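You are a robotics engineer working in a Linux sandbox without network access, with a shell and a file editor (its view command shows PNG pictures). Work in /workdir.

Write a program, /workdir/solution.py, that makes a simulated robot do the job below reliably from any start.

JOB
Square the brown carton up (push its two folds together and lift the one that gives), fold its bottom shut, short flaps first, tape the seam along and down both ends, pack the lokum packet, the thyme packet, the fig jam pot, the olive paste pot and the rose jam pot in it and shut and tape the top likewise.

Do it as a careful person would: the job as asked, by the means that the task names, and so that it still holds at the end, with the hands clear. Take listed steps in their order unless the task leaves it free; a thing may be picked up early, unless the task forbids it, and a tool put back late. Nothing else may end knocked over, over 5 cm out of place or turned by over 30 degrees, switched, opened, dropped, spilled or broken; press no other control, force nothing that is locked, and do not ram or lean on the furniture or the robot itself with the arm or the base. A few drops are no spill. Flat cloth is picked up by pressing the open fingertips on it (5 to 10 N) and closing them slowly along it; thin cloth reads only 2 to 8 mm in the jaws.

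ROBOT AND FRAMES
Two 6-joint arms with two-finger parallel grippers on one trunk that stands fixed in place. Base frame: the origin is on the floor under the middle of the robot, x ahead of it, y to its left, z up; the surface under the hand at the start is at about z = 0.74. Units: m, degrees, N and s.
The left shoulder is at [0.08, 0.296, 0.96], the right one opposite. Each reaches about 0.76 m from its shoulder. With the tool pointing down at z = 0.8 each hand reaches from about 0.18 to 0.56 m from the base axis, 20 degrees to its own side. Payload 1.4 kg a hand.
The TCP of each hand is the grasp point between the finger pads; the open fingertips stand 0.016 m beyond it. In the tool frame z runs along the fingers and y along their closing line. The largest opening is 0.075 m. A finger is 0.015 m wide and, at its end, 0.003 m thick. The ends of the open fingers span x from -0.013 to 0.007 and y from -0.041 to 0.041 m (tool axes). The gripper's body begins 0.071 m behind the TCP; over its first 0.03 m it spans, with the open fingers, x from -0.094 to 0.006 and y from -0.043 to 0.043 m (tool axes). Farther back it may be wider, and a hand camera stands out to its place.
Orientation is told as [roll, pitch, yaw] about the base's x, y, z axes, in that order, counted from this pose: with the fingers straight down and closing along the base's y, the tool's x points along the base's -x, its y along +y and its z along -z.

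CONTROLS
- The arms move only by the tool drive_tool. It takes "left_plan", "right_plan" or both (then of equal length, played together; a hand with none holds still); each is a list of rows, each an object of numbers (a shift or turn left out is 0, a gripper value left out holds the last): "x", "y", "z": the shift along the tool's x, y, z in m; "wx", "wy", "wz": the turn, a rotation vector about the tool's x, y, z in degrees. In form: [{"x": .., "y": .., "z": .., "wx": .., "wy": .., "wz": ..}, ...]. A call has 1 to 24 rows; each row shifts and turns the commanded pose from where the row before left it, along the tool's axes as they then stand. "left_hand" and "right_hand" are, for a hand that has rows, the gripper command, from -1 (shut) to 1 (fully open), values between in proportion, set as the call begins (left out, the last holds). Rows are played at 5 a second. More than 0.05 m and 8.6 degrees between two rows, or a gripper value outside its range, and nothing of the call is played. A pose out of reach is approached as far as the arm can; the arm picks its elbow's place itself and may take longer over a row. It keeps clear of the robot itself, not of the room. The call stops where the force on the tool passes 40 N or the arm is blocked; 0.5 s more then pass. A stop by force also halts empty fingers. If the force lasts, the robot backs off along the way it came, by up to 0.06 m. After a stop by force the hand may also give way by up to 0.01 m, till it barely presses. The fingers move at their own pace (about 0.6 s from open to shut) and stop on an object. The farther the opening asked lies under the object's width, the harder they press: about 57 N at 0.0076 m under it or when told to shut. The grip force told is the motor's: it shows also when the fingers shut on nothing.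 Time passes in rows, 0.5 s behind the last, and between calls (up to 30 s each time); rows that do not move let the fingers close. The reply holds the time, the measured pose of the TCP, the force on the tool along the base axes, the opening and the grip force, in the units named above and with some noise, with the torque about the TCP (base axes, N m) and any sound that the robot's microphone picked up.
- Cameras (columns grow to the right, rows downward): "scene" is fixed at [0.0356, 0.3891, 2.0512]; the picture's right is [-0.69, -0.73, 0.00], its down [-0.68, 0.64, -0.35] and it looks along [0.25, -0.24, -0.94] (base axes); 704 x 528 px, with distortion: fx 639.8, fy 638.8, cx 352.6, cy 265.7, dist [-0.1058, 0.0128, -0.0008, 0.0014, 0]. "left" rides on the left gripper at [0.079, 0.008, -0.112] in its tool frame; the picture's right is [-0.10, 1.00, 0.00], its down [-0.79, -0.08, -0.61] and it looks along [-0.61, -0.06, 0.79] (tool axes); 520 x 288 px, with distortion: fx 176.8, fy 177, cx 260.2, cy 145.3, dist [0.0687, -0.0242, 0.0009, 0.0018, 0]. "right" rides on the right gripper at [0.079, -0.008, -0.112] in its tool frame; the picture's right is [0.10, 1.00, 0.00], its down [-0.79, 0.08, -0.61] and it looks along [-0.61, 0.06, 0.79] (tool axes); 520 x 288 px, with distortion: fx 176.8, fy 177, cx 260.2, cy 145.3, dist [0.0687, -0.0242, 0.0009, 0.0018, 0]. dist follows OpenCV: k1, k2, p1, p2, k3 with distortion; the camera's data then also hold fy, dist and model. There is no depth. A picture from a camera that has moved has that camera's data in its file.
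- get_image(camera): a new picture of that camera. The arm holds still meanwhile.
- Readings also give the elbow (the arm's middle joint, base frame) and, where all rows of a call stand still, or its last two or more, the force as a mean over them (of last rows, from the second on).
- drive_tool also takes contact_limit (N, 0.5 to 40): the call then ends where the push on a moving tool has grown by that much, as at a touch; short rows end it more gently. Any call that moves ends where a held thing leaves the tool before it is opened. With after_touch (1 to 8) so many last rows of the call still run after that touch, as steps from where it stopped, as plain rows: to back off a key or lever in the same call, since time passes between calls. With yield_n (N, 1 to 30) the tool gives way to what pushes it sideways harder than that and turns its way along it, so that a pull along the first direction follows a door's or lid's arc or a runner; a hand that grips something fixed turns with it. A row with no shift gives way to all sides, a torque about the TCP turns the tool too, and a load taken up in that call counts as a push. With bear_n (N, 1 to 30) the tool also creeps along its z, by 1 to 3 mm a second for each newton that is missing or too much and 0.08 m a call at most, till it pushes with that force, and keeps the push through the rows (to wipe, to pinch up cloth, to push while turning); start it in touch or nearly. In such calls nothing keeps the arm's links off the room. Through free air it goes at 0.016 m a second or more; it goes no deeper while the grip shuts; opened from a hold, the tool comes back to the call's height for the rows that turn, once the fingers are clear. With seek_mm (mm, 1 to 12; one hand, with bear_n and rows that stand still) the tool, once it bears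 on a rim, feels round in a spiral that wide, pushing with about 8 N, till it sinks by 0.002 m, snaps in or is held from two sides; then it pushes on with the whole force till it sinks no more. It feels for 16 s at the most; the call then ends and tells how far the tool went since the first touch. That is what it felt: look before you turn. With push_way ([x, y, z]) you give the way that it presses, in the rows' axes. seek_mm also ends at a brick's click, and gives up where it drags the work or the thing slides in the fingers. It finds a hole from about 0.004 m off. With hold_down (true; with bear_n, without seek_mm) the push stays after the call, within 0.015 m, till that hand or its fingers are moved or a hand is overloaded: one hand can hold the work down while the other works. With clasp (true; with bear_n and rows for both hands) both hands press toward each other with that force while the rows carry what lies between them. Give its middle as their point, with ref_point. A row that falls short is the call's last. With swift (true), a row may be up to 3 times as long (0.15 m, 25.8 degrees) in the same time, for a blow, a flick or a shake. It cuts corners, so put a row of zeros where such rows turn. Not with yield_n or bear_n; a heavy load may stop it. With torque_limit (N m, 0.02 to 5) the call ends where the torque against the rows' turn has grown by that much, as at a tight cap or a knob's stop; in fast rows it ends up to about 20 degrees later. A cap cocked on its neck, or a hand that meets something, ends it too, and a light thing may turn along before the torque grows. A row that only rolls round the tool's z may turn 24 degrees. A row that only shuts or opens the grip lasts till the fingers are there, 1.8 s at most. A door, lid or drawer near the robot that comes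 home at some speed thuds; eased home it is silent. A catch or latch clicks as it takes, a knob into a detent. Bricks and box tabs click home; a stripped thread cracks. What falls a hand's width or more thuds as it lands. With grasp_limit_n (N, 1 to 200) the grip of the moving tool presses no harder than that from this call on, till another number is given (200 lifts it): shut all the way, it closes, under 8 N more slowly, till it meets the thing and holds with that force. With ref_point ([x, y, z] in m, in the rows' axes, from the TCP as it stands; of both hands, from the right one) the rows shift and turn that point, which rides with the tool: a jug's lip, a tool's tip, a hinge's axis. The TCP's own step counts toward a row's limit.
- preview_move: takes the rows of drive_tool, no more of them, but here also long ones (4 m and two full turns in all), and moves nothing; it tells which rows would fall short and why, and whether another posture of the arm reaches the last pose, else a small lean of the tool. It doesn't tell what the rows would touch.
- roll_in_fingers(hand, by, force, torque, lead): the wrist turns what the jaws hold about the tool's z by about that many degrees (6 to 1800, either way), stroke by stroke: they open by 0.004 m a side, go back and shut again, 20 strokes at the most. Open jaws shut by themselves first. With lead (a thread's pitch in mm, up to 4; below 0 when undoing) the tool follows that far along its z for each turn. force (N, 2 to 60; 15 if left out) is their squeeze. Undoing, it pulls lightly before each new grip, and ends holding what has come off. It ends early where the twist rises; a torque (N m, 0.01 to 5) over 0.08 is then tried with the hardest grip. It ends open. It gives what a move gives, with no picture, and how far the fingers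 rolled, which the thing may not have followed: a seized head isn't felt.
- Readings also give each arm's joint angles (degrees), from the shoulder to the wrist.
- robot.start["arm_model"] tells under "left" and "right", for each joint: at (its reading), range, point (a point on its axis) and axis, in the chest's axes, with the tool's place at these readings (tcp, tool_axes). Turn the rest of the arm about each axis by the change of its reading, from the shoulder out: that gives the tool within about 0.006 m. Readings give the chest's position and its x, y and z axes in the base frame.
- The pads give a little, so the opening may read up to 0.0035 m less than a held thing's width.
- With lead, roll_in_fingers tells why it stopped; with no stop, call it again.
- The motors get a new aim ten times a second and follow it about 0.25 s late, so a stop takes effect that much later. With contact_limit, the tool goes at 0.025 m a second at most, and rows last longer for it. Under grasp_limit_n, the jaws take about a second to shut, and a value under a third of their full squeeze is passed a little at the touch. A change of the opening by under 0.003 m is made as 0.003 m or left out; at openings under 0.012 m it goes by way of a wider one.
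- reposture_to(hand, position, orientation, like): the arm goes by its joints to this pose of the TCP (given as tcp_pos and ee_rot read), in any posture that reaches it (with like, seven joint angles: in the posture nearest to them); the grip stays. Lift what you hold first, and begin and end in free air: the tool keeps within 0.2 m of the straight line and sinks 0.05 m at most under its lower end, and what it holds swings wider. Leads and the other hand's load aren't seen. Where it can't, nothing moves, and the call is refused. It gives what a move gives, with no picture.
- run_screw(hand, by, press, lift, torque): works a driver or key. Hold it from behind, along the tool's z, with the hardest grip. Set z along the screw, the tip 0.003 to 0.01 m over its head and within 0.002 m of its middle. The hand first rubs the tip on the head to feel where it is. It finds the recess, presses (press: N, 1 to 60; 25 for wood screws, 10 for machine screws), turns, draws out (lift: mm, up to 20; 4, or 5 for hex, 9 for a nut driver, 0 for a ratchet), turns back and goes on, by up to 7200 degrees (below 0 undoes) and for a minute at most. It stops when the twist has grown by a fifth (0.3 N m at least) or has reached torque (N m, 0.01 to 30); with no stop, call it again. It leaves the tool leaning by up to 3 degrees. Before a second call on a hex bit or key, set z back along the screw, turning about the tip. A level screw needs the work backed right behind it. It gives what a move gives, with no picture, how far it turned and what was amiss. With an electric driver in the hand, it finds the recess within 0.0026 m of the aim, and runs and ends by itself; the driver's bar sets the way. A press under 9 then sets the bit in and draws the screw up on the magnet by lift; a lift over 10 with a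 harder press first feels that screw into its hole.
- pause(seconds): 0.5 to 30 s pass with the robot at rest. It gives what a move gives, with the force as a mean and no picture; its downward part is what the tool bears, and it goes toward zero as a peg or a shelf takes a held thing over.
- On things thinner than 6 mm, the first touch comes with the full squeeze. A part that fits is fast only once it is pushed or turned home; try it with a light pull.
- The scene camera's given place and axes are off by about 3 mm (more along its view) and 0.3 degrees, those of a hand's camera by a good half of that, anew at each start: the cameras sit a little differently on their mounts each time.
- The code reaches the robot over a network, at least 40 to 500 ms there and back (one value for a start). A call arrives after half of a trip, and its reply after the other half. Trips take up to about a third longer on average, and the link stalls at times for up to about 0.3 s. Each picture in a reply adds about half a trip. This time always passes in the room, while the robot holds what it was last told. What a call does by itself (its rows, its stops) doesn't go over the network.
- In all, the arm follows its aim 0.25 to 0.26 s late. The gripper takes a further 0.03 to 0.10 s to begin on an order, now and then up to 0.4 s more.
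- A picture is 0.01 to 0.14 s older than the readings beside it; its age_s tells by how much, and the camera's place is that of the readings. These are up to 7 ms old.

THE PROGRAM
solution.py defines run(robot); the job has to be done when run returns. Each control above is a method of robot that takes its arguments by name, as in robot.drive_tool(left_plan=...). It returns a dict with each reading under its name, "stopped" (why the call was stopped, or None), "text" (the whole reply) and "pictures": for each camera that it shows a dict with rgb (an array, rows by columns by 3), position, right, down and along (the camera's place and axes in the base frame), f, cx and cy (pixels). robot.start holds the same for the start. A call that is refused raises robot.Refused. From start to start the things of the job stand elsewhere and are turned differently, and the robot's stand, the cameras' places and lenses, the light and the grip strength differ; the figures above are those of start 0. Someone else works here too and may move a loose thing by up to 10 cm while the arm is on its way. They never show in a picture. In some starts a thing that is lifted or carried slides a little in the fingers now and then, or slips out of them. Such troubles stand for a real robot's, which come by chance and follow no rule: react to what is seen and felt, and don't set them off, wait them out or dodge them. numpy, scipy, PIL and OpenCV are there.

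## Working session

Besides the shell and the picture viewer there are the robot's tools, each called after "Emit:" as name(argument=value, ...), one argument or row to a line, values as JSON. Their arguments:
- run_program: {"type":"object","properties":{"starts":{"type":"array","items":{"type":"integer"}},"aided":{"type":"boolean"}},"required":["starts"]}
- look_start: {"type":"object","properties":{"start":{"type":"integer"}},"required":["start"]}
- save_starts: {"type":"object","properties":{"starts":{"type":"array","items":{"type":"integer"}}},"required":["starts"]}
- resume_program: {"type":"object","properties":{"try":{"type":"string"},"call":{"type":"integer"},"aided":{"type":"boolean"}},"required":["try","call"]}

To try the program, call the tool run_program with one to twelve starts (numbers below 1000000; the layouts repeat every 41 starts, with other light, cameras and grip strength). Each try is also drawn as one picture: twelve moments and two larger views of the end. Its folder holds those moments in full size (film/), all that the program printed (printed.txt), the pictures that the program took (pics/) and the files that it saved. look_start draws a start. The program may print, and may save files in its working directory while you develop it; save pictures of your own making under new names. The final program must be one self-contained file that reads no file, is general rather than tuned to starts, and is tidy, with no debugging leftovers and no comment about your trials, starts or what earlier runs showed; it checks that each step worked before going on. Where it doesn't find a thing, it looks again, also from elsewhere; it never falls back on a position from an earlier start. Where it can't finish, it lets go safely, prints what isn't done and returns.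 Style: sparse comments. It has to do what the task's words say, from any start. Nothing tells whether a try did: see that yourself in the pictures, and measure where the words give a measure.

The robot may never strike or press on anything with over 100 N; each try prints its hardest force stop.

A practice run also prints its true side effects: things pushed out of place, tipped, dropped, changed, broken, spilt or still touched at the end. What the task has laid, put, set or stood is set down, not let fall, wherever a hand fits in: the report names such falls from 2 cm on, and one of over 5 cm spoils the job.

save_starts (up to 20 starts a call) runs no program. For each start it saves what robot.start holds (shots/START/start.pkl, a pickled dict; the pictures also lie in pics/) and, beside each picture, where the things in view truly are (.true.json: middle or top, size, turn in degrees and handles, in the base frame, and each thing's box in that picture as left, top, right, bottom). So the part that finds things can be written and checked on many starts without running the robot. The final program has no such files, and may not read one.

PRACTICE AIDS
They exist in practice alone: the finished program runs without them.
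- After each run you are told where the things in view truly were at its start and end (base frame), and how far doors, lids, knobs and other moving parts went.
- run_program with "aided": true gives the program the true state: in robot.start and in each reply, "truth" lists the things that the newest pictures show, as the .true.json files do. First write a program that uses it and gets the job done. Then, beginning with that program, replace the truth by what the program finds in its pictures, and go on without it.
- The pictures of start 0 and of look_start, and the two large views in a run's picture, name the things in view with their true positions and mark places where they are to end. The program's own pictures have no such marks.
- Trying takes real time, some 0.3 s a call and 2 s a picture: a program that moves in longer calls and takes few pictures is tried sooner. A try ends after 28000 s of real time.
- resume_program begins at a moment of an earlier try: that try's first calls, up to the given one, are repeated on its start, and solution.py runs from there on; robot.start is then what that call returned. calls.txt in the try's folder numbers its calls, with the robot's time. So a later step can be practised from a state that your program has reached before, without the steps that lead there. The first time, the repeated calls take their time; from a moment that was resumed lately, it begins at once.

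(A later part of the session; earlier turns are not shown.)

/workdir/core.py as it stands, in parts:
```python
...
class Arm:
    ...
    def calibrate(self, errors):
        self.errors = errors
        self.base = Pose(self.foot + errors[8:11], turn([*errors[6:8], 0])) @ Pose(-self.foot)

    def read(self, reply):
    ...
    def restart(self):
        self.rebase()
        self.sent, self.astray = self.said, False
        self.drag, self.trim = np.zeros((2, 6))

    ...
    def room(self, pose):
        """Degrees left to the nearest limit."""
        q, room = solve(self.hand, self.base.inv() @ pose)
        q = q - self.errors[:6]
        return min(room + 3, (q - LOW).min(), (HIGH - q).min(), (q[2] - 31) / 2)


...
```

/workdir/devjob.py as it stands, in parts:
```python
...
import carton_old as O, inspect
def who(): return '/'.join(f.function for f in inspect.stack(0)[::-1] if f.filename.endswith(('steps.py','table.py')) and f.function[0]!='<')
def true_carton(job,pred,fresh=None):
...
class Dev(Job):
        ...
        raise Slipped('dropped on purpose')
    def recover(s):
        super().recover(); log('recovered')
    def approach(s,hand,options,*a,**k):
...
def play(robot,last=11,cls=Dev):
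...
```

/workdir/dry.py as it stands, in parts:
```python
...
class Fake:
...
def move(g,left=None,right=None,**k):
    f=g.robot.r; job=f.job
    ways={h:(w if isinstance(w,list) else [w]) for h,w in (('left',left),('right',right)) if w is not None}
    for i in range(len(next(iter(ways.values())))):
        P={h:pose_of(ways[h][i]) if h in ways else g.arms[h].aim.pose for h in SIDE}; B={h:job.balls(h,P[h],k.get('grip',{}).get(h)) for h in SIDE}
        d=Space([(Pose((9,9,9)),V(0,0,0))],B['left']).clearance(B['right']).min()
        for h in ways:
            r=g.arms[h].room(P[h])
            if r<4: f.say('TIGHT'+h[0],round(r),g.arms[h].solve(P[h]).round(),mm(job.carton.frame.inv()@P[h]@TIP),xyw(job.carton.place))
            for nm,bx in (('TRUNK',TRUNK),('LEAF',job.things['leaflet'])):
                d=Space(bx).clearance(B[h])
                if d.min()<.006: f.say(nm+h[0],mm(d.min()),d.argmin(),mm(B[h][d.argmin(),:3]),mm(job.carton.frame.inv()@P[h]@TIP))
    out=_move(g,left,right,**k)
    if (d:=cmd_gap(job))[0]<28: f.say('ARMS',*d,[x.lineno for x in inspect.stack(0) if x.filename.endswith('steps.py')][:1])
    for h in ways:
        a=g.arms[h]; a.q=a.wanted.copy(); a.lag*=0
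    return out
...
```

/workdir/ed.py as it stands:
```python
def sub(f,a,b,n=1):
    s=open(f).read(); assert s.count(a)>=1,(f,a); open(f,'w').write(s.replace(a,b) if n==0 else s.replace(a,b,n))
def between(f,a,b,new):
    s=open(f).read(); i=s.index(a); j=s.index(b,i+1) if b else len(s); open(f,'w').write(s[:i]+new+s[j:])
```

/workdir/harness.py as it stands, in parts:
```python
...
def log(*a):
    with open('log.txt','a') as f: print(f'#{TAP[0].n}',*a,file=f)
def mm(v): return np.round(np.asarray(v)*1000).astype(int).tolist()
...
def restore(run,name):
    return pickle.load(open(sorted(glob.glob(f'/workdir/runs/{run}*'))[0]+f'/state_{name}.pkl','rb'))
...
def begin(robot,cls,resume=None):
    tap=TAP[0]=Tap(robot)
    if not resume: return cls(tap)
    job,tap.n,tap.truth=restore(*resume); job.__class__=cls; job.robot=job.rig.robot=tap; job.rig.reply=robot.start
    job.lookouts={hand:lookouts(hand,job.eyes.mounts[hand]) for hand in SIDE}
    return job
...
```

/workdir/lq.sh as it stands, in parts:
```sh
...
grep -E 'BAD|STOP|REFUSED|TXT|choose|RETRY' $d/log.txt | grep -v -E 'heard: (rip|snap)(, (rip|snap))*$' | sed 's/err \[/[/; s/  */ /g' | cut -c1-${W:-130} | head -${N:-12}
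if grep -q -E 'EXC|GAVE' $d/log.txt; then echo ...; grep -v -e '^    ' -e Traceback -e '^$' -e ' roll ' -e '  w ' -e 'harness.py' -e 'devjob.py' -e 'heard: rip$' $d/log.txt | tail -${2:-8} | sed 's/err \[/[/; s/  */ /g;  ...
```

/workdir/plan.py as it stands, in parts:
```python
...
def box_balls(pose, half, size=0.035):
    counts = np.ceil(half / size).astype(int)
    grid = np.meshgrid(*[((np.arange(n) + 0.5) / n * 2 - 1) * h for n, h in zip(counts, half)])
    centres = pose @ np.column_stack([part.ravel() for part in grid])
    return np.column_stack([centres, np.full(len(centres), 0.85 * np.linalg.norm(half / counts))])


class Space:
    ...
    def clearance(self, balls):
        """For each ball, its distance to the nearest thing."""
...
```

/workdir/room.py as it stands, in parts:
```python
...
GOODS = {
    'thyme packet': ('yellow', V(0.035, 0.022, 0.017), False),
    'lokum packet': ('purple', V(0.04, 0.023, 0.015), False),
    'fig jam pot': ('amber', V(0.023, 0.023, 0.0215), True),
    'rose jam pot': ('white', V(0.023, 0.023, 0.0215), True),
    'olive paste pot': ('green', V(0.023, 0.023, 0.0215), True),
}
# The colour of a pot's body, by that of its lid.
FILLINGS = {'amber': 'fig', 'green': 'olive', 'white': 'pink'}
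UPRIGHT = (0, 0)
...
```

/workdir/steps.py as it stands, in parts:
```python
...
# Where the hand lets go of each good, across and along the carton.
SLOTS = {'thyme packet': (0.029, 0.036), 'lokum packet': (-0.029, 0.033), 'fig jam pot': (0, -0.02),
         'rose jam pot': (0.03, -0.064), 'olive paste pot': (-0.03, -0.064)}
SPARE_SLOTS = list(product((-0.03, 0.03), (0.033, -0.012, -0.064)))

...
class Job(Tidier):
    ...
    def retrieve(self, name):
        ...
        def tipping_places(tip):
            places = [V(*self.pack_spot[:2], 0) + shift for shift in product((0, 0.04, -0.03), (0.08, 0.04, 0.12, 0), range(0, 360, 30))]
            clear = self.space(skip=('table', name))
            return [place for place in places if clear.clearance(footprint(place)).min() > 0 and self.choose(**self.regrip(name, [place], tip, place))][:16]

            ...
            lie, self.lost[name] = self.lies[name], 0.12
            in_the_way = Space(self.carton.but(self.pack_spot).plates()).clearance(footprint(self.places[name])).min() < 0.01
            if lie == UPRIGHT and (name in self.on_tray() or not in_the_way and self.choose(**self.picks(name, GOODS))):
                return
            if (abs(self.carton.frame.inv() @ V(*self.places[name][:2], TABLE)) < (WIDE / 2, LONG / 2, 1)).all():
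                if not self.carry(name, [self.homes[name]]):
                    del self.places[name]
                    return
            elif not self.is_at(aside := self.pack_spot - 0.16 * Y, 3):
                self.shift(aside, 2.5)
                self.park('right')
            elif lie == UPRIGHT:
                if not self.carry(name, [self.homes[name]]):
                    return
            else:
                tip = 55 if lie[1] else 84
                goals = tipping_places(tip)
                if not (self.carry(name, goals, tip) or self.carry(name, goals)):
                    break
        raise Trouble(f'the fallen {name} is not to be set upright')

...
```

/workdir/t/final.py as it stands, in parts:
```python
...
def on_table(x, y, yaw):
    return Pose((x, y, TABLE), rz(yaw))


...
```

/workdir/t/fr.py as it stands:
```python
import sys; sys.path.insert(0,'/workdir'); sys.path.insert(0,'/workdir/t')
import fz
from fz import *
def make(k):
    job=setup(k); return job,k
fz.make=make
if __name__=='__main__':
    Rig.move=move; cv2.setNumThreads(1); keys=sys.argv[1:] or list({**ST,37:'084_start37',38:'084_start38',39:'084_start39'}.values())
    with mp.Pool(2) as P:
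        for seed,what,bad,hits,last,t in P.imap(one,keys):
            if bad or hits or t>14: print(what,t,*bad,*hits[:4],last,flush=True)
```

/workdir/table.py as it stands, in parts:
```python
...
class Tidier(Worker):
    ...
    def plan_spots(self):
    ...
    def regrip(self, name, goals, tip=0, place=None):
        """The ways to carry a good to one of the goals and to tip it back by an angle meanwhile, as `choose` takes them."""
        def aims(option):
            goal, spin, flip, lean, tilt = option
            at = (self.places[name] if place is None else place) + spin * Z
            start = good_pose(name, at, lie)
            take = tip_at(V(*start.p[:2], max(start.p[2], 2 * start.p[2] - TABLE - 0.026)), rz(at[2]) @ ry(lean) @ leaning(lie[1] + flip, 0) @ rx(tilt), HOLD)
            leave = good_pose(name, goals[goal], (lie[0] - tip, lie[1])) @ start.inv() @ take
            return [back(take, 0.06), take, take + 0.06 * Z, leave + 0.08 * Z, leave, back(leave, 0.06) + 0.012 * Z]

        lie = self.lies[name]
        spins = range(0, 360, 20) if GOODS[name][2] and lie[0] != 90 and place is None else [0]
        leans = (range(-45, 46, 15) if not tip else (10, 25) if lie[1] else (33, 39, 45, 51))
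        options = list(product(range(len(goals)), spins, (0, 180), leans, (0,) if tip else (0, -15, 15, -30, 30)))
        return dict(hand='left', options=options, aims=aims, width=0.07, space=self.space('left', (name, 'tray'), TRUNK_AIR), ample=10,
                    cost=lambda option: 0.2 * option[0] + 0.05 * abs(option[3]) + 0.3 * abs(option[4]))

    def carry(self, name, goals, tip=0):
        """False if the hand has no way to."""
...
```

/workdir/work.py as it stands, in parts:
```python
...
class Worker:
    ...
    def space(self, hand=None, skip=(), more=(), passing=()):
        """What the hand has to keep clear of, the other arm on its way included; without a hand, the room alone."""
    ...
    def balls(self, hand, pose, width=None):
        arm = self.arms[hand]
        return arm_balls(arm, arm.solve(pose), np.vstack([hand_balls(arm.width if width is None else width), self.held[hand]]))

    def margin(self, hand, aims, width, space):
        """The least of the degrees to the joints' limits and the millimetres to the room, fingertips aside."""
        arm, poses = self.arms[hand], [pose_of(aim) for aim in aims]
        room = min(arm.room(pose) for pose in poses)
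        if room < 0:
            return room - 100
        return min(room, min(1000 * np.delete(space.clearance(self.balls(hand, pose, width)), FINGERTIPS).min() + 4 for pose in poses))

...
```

View /workdir/v/a.png

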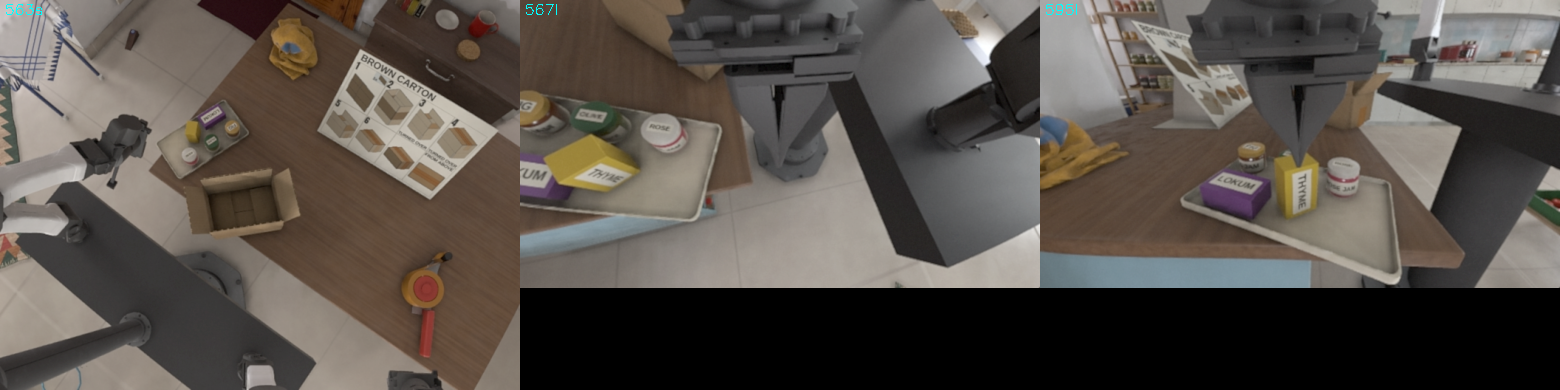

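```bash
cd /workdir && cat > t/d2.py <<'EOF'
import sys; sys.path.insert(0,'/workdir')
exec(open('/workdir/t/d1.py').read().split("run=sys.argv")[0])
f=Fake(34); job=begin(f,Dry); f.job=job; old=restore('085_start96','6')[0]
for a in 'front rear things carton places homes ground'.split(): setattr(job,a,getattr(old,a))
[(a.calibrate(old.arms[h].errors),a.restart()) for h,a in job.arms.items()]
job.eyes.scene=old.eyes.scene; job.plan_spots(); job.carton=job.carton.but(job.pack_spot-.16*Y,near=-39,far=-39); job.acts=[]; job.nl=None
name='thyme packet'; job.homes[name]=job.places[name]; job.places[name]=V(.504,.249,117.6); job.lies[name]=(90,0)
print(job.pack_spot,job.places)
clear=job.space(skip=('table',name))
for sh in product((0, 0.04, -0.03), (0.08, 0.04, 0.12, 0)):
    out=[]
    for yaw in range(0,360,30):
        place=V(*job.pack_spot[:2],0)+V(*sh,yaw); how=job.regrip(name,[place],84,place)
        out.append(round(max(job.margin('left',how['aims'](o),.07,how['space']) for o in how['options'])))
    print(sh,mm(clear.clearance(box_balls(on_table(*place) + 0.01 * Z, V(0.035, 0.035, 0.001), 0.012)).min()),out)
how=job.regrip(name,[job.places[name]],0)
print(sorted([(round(job.margin('left',how['aims'](o),.07,how['space'])),o) for o in how['options']])[-8:])
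EOF
python t/d2.py
```

```text
[ 0.393 -0.027 45.485] {'lokum packet': array([  0.585,   0.242, 160.062]), 'tray': array([  0.509,   0.223, 160.538]), 'thyme packet': array([  0.504,   0.249, 117.6  ]), 'fig jam pot': array([ 0.586,  0.156, 72.062]), 'rose jam pot': array([ 0.435,  0.21 , 72.062]), 'olive paste pot': array([ 0.509,  0.183, 72.062]), 'tape gun': array([ 0.479, -0.612, 26.   ])}
(0, 0.08) 75 [-130, -111, -49, -123, -143, -148, -135, -112, -47, -122, -138, -143]
(0, 0.04) 39 [-133, -106, -54, -128, -148, -155, -133, -108, -54, -128, -148, -155]
(0, 0.12) 46 [-129, -111, -42, -120, -129, -137, -128, -115, -41, -119, -129, -132]
(0, 0) 4 [-130, -117, -116, -129, -151, -152, -130, -117, -114, -129, -151, -152]
(0.04, 0.08) 70 [-138, -121, -49, -126, -143, -160, -139, -123, -50, -126, -143, -159]
(0.04, 0.04) 59 [-135, -122, -102, -126, -146, -157, -135, -121, -102, -127, -146, -157]
(0.04, 0.12) 32 [-141, -117, -41, -117, -140, -154, -142, -118, -41, -116, -140, -149]
(0.04, 0) 26 [-141, -119, -115, -140, -155, -157, -145, -119, -116, -136, -151, -154]
(-0.03, 0.08) 69 [-128, -101, -45, -123, -132, -136, -127, -102, -42, -125, -130, -131]
(-0.03, 0.04) 29 [-126, -104, -101, -128, -147, -148, -131, -106, -51, -126, -142, -143]
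(-0.03, 0.12) 56 [-128, -23, -46, -111, -129, -130, -126, -100, -39, -108, -128, -131]
(-0.03, 0) -10 [-129, -100, -106, -131, -153, -151, -129, -101, -106, -130, -153, -150]
[(13, (0, 0, 180, 0, 0)), (15, (0, 0, 180, 30, 15)), (16, (0, 0, 0, 30, -15)), (18, (0, 0, 0, 45, -15)), (21, (0, 0, 180, 15, 0)), (21, (0, 0, 180, 45, 15)), (24, (0, 0, 180, 30, 0)), (24, (0, 0, 180, 45, 0))]
```

```bash
cd /workdir && cat >> t/d2.py <<'EOF'
for nm,lie in (('thyme packet',(90,0)),('fig jam pot',(90,0))):
  job.lies[nm]=lie
  for place in (V(.393,.093,60),V(.363,.093,30),V(.363,.093,45)):
    how=job.regrip(nm,[place],84,place)
    for o in sorted(how['options'],key=lambda o:-job.margin('left',how['aims'](o),.07,how['space']))[:2]:
        out=[]
        for a in how['aims'](o):
            B=job.balls('left',a,.07); c=how['space'].clearance(B); c[FINGERTIPS]=9; out.append((round(job.left.room(a)),mm(c.min()),int(c.argmin()),mm(B[c.argmin(),:3])))
        print(nm[:3],place,o,*[str(x).replace(' ','') for x in out])
EOF
python t/d2.py | tail -12; for r in 085_start96 085_start79; do python t/d1.py $r 1 14 & done; wait
```

```text
thy [ 0.393  0.093 60.   ] (0, 0, 180, 33, 0) (15,67,20,[127,279,1022]) (20,37,18,[464,215,846]) (20,46,15,[367,98,964]) (9,-47,27,[325,-85,987]) (19,-41,28,[316,-70,874]) (3,-40,17,[284,-96,891])
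thy [ 0.393  0.093 60.   ] (0, 0, 180, 45, 0) (4,60,20,[137,284,1015]) (12,7,18,[468,223,815]) (12,65,20,[129,278,1020]) (18,-49,26,[300,-21,1044]) (25,-42,25,[278,7,1002]) (14,-49,26,[285,-55,1021])
thy [ 0.363  0.093 30.   ] (0, 0, 0, 33, 0) (0,41,20,[151,275,996]) (15,6,5,[422,183,811]) (6,23,18,[358,90,1002]) (38,-27,28,[255,36,1022]) (37,-20,27,[252,39,979]) (25,-10,16,[253,30,923])
thy [ 0.363  0.093 30.   ] (0, 0, 0, 39, 0) (-8,31,20,[157,276,986]) (8,-3,5,[424,183,801]) (0,34,18,[371,98,1002]) (40,-36,17,[272,41,996]) (40,-26,27,[264,48,989]) (30,-17,16,[267,38,934])
thy [ 0.363  0.093 45.   ] (0, 0, 180, 33, 0) (0,58,14,[398,93,954]) (5,38,18,[463,193,846]) (5,27,14,[375,69,964]) (30,-15,27,[251,-50,992]) (33,-8,27,[251,-51,911]) (25,-25,18,[293,23,961])
thy [ 0.363  0.093 45.   ] (0, 0, 0, 33, 0) (14,51,18,[382,112,992]) (27,7,5,[397,195,811]) (17,22,18,[359,89,1002]) (15,-48,28,[281,2,1022]) (15,-40,27,[284,-4,978]) (5,-35,26,[233,-8,1052])
fig [ 0.393  0.093 60.   ] (0, 0, 180, 39, 0) (10,54,18,[485,253,854]) (17,-1,18,[466,220,807]) (16,58,18,[466,220,867]) (16,-42,26,[304,-24,1030]) (24,-43,25,[282,4,989]) (11,-46,26,[286,-63,1002])
fig [ 0.393  0.093 60.   ] (0, 0, 180, 33, 0) (15,65,20,[129,278,1020]) (20,13,18,[464,215,822]) (20,61,15,[367,98,940]) (12,-49,25,[277,0,1035]) (22,-40,28,[322,-59,877]) (5,-50,26,[284,-80,978])
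fig [ 0.363  0.093 30.   ] (0, 0, 0, 33, 0) (4,30,5,[450,199,837]) (18,-10,5,[422,183,787]) (9,30,18,[358,90,978]) (40,-30,17,[269,39,987]) (40,-22,27,[260,48,980]) (29,-14,16,[264,36,925])
fig [ 0.363  0.093 30.   ] (0, 0, 0, 39, 0) (-4,17,5,[456,202,824]) (11,-11,5,[424,183,777]) (3,31,5,[424,183,837]) (42,-35,17,[283,47,998]) (43,-25,27,[272,55,990]) (33,-21,28,[244,27,1009])
fig [ 0.363  0.093 45.   ] (0, 0, 180, 33, 0) (0,64,20,[129,274,1019]) (6,15,18,[463,193,822]) (5,45,14,[375,69,940]) (32,-15,26,[238,-5,1025]) (34,-9,27,[259,-40,914]) (27,-20,18,[301,31,963])
fig [ 0.363  0.093 45.   ] (0, 0, 0, 39, 0) (12,17,5,[425,223,824]) (26,-15,14,[424,189,793]) (17,31,5,[398,196,837]) (22,-41,17,[297,27,998]) (22,-45,27,[300,22,991]) (13,-39,27,[273,-15,1045])
start96 fig (499 117 17.9) (90, 0) FAIL m pot is not to be set upright now (499 117 17.9)(90, 0) 1
start79 fig (278 152 17.9) (90, 0) tip33 carry ok 1
start96 thy (446 66 103.8) (0, 0) carry ok 0
start79 thy (442 169 -34.9) (0, 0) ok 0
start79 oli (340 187 -5.3) (0, 0) ok 0
start96 thy (485 280 103.4) (90, 0) FAIL acket is not to be set upright now (485 280 103.4)(90, 0) 1
start96 oli (520 143 120.8) (0, 0) ok 0
start79 thy (476 85 -165.7) (90, 90) tip25 carry ok 1
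start96 oli (499 177 166.9) (90, 0) tip39 carry ok 1
start79 ros (394 181 126.9) (90, 0) tip51 carry ok 1
start96 oli (453 70 32.2) (0, 0) carry ok 0
start79 lok (304 121 3.9) (90, 0) carry tip51 carry ok 2
start96 oli (479 80 -103.8) (0, 0) ok 0
start96 oli (531 147 -44.9) (180, 0) tip33 tip33 carry ok 2
start79 oli (360 263 103.4) (180, 0) tip39 carry tip33 carry ok 3
start79 oli (342 223 120.8) (0, 0) ok 0
start96 ros (447 89 -177.9) (90, 0) tip39 carry ok 2
start79 oli (347 241 166.9) (90, 0) carry tip33 carry ok 2
start96 ros (441 139 15.7) (90, 0) carry tip33 carry ok 3
start79 oli (334 111 32.2) (0, 0) carry ok 0
start96 oli (478 174 -133.7) (0, 0) ok 0
start79 oli (383 106 -103.8) (0, 0) carry ok 0
start96 thy (463 136 31.1) (90, 0) FAIL acket is not to be set upright now (463 136 31.1)(90, 0) 1
start79 oli (360 223 -44.9) (180, 0) tip39 carry tip33 carry ok 3
start96 fig (551 123 102.6) (180, 0) tip45 FAIL m pot is not to be set upright now (363 53 30.0)(90, 0) 2
start96 oli (455 65 167.4) (90, 0) tip39 carry ok 1
start79 ros (417 121 -177.9) (90, 0) tip51 carry ok 1
start79 ros (298 182 -43.0) (90, 0) tip33 carry ok 1
```

```bash
cd /workdir && sed -i "s/^print(job.pack_spot,job.places)/job.park('left'); job.park('right')/" t/d2.py && python t/d2.py | cut -c1-230
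```

```text
(0, 0.08) 75 [-130, -111, -8, -123, -143, -148, -135, -112, -4, -122, -138, -143]
(0, 0.04) 39 [-133, -106, -26, -128, -148, -155, -133, -108, -17, -128, -148, -155]
(0, 0.12) 46 [-129, -111, -8, -120, -129, -137, -128, -115, -13, -119, -129, -132]
(0, 0) 4 [-130, -117, -116, -129, -151, -152, -130, -117, -114, -129, -151, -152]
(0.04, 0.08) 70 [-138, -121, -16, -126, -143, -160, -139, -123, -15, -126, -143, -159]
(0.04, 0.04) 59 [-135, -122, -102, -126, -146, -157, -135, -121, -102, -127, -146, -157]
(0.04, 0.12) 32 [-141, -117, -13, -117, -140, -154, -142, -118, -15, -116, -140, -149]
(0.04, 0) 26 [-141, -119, -115, -140, -155, -157, -145, -119, -116, -136, -151, -154]
(-0.03, 0.08) 69 [-128, -101, -15, -123, -132, -136, -127, -102, -15, -125, -130, -131]
(-0.03, 0.04) 29 [-126, -104, -101, -128, -147, -148, -131, -106, -27, -126, -142, -143]
(-0.03, 0.12) 56 [-128, -4, -8, -111, -129, -130, -126, -100, -20, -108, -128, -131]
(-0.03, 0) -10 [-129, -100, -106, -131, -153, -151, -129, -101, -106, -130, -153, -150]
[(13, (0, 0, 180, 0, 0)), (15, (0, 0, 180, 30, 15)), (16, (0, 0, 0, 30, -15)), (18, (0, 0, 0, 45, -15)), (21, (0, 0, 180, 15, 0)), (21, (0, 0, 180, 45, 15)), (24, (0, 0, 180, 30, 0)), (24, (0, 0, 180, 45, 0))]
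thy [ 0.393  0.093 60.   ] (0, 0, 0, 45, 0) (15,26,11,[505,191,833]) (27,-9,5,[401,202,791]) (20,45,5,[401,202,851]) (10,-12,18,[314,-44,886]) (9,11,29,[387,-22,914]) (4,-10,19,[315,-42,894])
thy [ 0.393  0.093 60.   ] (0, 0, 0, 51, 0) (10,11,11,[507,194,818]) (25,-15,14,[428,204,794]) (17,34,5,[400,202,840]) (14,-10,18,[316,-40,901]) (13,30,18,[316,-40,821]) (8,-15,18,[300,-68,883])
thy [ 0.363  0.093 30.   ] (0, 0, 0, 33, 0) (0,41,20,[151,275,996]) (15,6,5,[422,183,811]) (6,50,20,[144,272,1005]) (38,21,18,[221,11,854]) (37,12,18,[221,11,774]) (25,-8,18,[181,-12,824])
thy [ 0.363  0.093 30.   ] (0, 0, 0, 39, 0) (-8,31,20,[157,276,986]) (8,-3,5,[424,183,801]) (0,44,20,[148,273,999]) (40,23,18,[223,12,870]) (40,17,29,[306,-2,924]) (30,-14,18,[186,-9,845])
thy [ 0.363  0.093 45.   ] (0, 0, 0, 45, 0) (3,26,5,[429,226,833]) (17,-8,5,[399,196,791]) (9,45,5,[399,196,851]) (24,49,18,[251,-19,886]) (23,2,29,[337,-11,922]) (16,19,9,[337,-3,876])
thy [ 0.363  0.093 45.   ] (0, 0, 180, 33, 0) (0,66,20,[127,275,1021]) (5,38,18,[463,193,846]) (5,69,20,[120,272,1024]) (30,-11,29,[267,-74,904]) (33,-5,5,[319,-19,755]) (25,-9,17,[209,-61,891])
fig [ 0.393  0.093 60.   ] (0, 0, 0, 39, 0) (23,17,11,[502,186,824]) (29,-16,14,[427,202,793]) (27,31,5,[400,202,837]) (7,-2,18,[318,-37,872]) (7,7,29,[384,-25,904]) (0,-4,19,[316,-41,880])
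fig [ 0.393  0.093 60.   ] (0, 0, 0, 45, 0) (19,2,11,[505,191,809]) (27,-27,14,[428,203,782]) (24,21,5,[401,202,827]) (12,-11,18,[320,-34,888]) (11,25,29,[394,-10,917]) (5,-7,19,[321,-31,896])
fig [ 0.363  0.093 30.   ] (0, 0, 0, 33, 0) (4,30,5,[450,199,837]) (18,-10,5,[422,183,787]) (9,41,5,[422,183,847]) (40,32,18,[232,17,856]) (40,13,29,[303,-4,916]) (29,-4,18,[191,-6,826])
fig [ 0.363  0.093 30.   ] (0, 0, 0, 39, 0) (-4,17,5,[456,202,824]) (11,-11,5,[424,183,777]) (3,31,5,[424,183,837]) (42,33,18,[233,18,872]) (43,20,29,[318,5,928]) (33,-4,18,[196,-3,847])
fig [ 0.363  0.093 45.   ] (0, 0, 180, 33, 0) (0,64,20,[129,274,1019]) (6,15,18,[463,193,822]) (5,67,20,[122,271,1022]) (32,-10,29,[277,-65,907]) (34,-3,5,[328,-10,757]) (27,-1,29,[238,-99,871])
fig [ 0.363  0.093 45.   ] (0, 0, 0, 39, 0) (12,17,5,[425,223,824]) (26,-15,14,[424,189,793]) (17,31,5,[398,196,837]) (22,51,18,[257,-13,872]) (22,-6,29,[333,-14,914]) (13,23,9,[338,-1,870])
```

```bash
cd /workdir; grep -h "note left" runs/08[1345]*/log.txt | awk '{k=$4; t=$(NF-4); n[k]++; if (t>8) b[k]++} END{for(k in n) print k,n[k],b[k]+0}'; grep -h "note left" runs/08[1345]*/log.txt | awk '$(NF-4)>8' | cut -c1-100
```

```text
rose 28 0
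olive 28 0
fig 28 0
thyme 30 1
lokum 29 0
#778 note left thyme packet [39, 52, 24] 180 tip [0, -30, 211]
```

```bash
cd /workdir && cat > t/e1.py <<'EOF'
import sys; sys.path.insert(0,'/workdir')
from ed import *
between('room.py',"    'thyme packet': ('yellow'","}\n# The colour","""    'lokum packet': ('purple', V(0.04, 0.023, 0.015), False),
    'thyme packet': ('yellow', V(0.035, 0.022, 0.017), False),
    'fig jam pot': ('amber', V(0.023, 0.023, 0.0215), True),
    'olive paste pot': ('green', V(0.023, 0.023, 0.0215), True),
    'rose jam pot': ('white', V(0.023, 0.023, 0.0215), True),
""")
between('steps.py',"SLOTS = {","SPARE_SLOTS","""SLOTS = {'lokum packet': (0.029, 0.033), 'thyme packet': (-0.029, 0.036), 'fig jam pot': (0, -0.02),
         'olive paste pot': (0.03, -0.064), 'rose jam pot': (-0.03, -0.064)}
""")
sub('table.py',"leans = (range(-45, 46, 15) if not tip else (10, 25) if lie[1] else (33, 39, 45, 51))",
 "leans = range(-45, 46, 15) if not tip else (10, 25) if lie[1] else tip / 2 + V(-15, -9, -3, 3, 9)")
sub('steps.py',"product((0, 0.04, -0.03), (0.08, 0.04, 0.12, 0), range(0, 360, 30))","product((0, 0.04, -0.03), (0.08, 0.04, 0.12, 0), range(0, 360, 15))")
sub('steps.py',"aside := self.pack_spot - 0.16 * Y","aside := self.pack_spot - 0.19 * Y")
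sub('steps.py',"""                tip = 55 if lie[1] else 84
                goals = tipping_places(tip)
                if not (self.carry(name, goals, tip) or self.carry(name, goals)):
                    break
""","""                tips = (84, 68) if GOODS[name][2] else (55,)
                goals = tipping_places(tips[-1])
                if not any(self.carry(name, goals, tip) for tip in (*tips, 0)):
                    break
""")
EOF
python t/e1.py; sed -i 's/job.eyes.scene=old.eyes.scene; job.plan_spots(); job.carton/[(a.calibrate(old.arms[h].errors),a.restart()) for h,a in job.arms.items()]; job.eyes.scene=old.eyes.scene; job.plan_spots(); job.carton/' t/d1.py
(for r in 085_start96 085_start64 085_start143; do python t/d1.py $r 1 30; done > /tmp/a1.txt) & (for r in 085_start79 085_start48 085_start85; do python t/d1.py $r 2 30; done > /tmp/a2.txt); wait; cat /tmp/a1.txt /tmp/a2.txt | grep -c ok; grep FAIL /tmp/a1.txt /tmp/a2.txt | cut -d: -f2; awk '{print $NF}' /tmp/a1.txt /tmp/a2.txt | sort -n | tail -3
```

```text
180
7
7
7
```

```bash
cd /workdir && python - <<'EOF'
import sys; sys.path.insert(0,'/workdir')
from ed import *
sub('devjob.py',"    def recover(s):\n","""    misslot=False
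    def stow(s,name):
        k=int(1e6*s.rear)%3 if s.misslot and name[0]=='l' else 0; old=SLOTS[name]
        if k: SLOTS[name]=(.029,-.004); log('MISSLOT',k)
        try: super().stow(name)
        finally: SLOTS[name]=old
        if k==2: s.packed=()
        log('packed',mm(s.packed[-2:]))
    def recover(s):
""")
EOF
cat > solution.py <<'EOF'
import sys; sys.path.insert(0,'/workdir')
from devjob import *
Dev.drops=1; Dev.misslot=True
def run(robot): play(robot)
EOF
python t/fr.py 085_start96 085_start43 085_start79 084_start38
```

```text
(no output)
```

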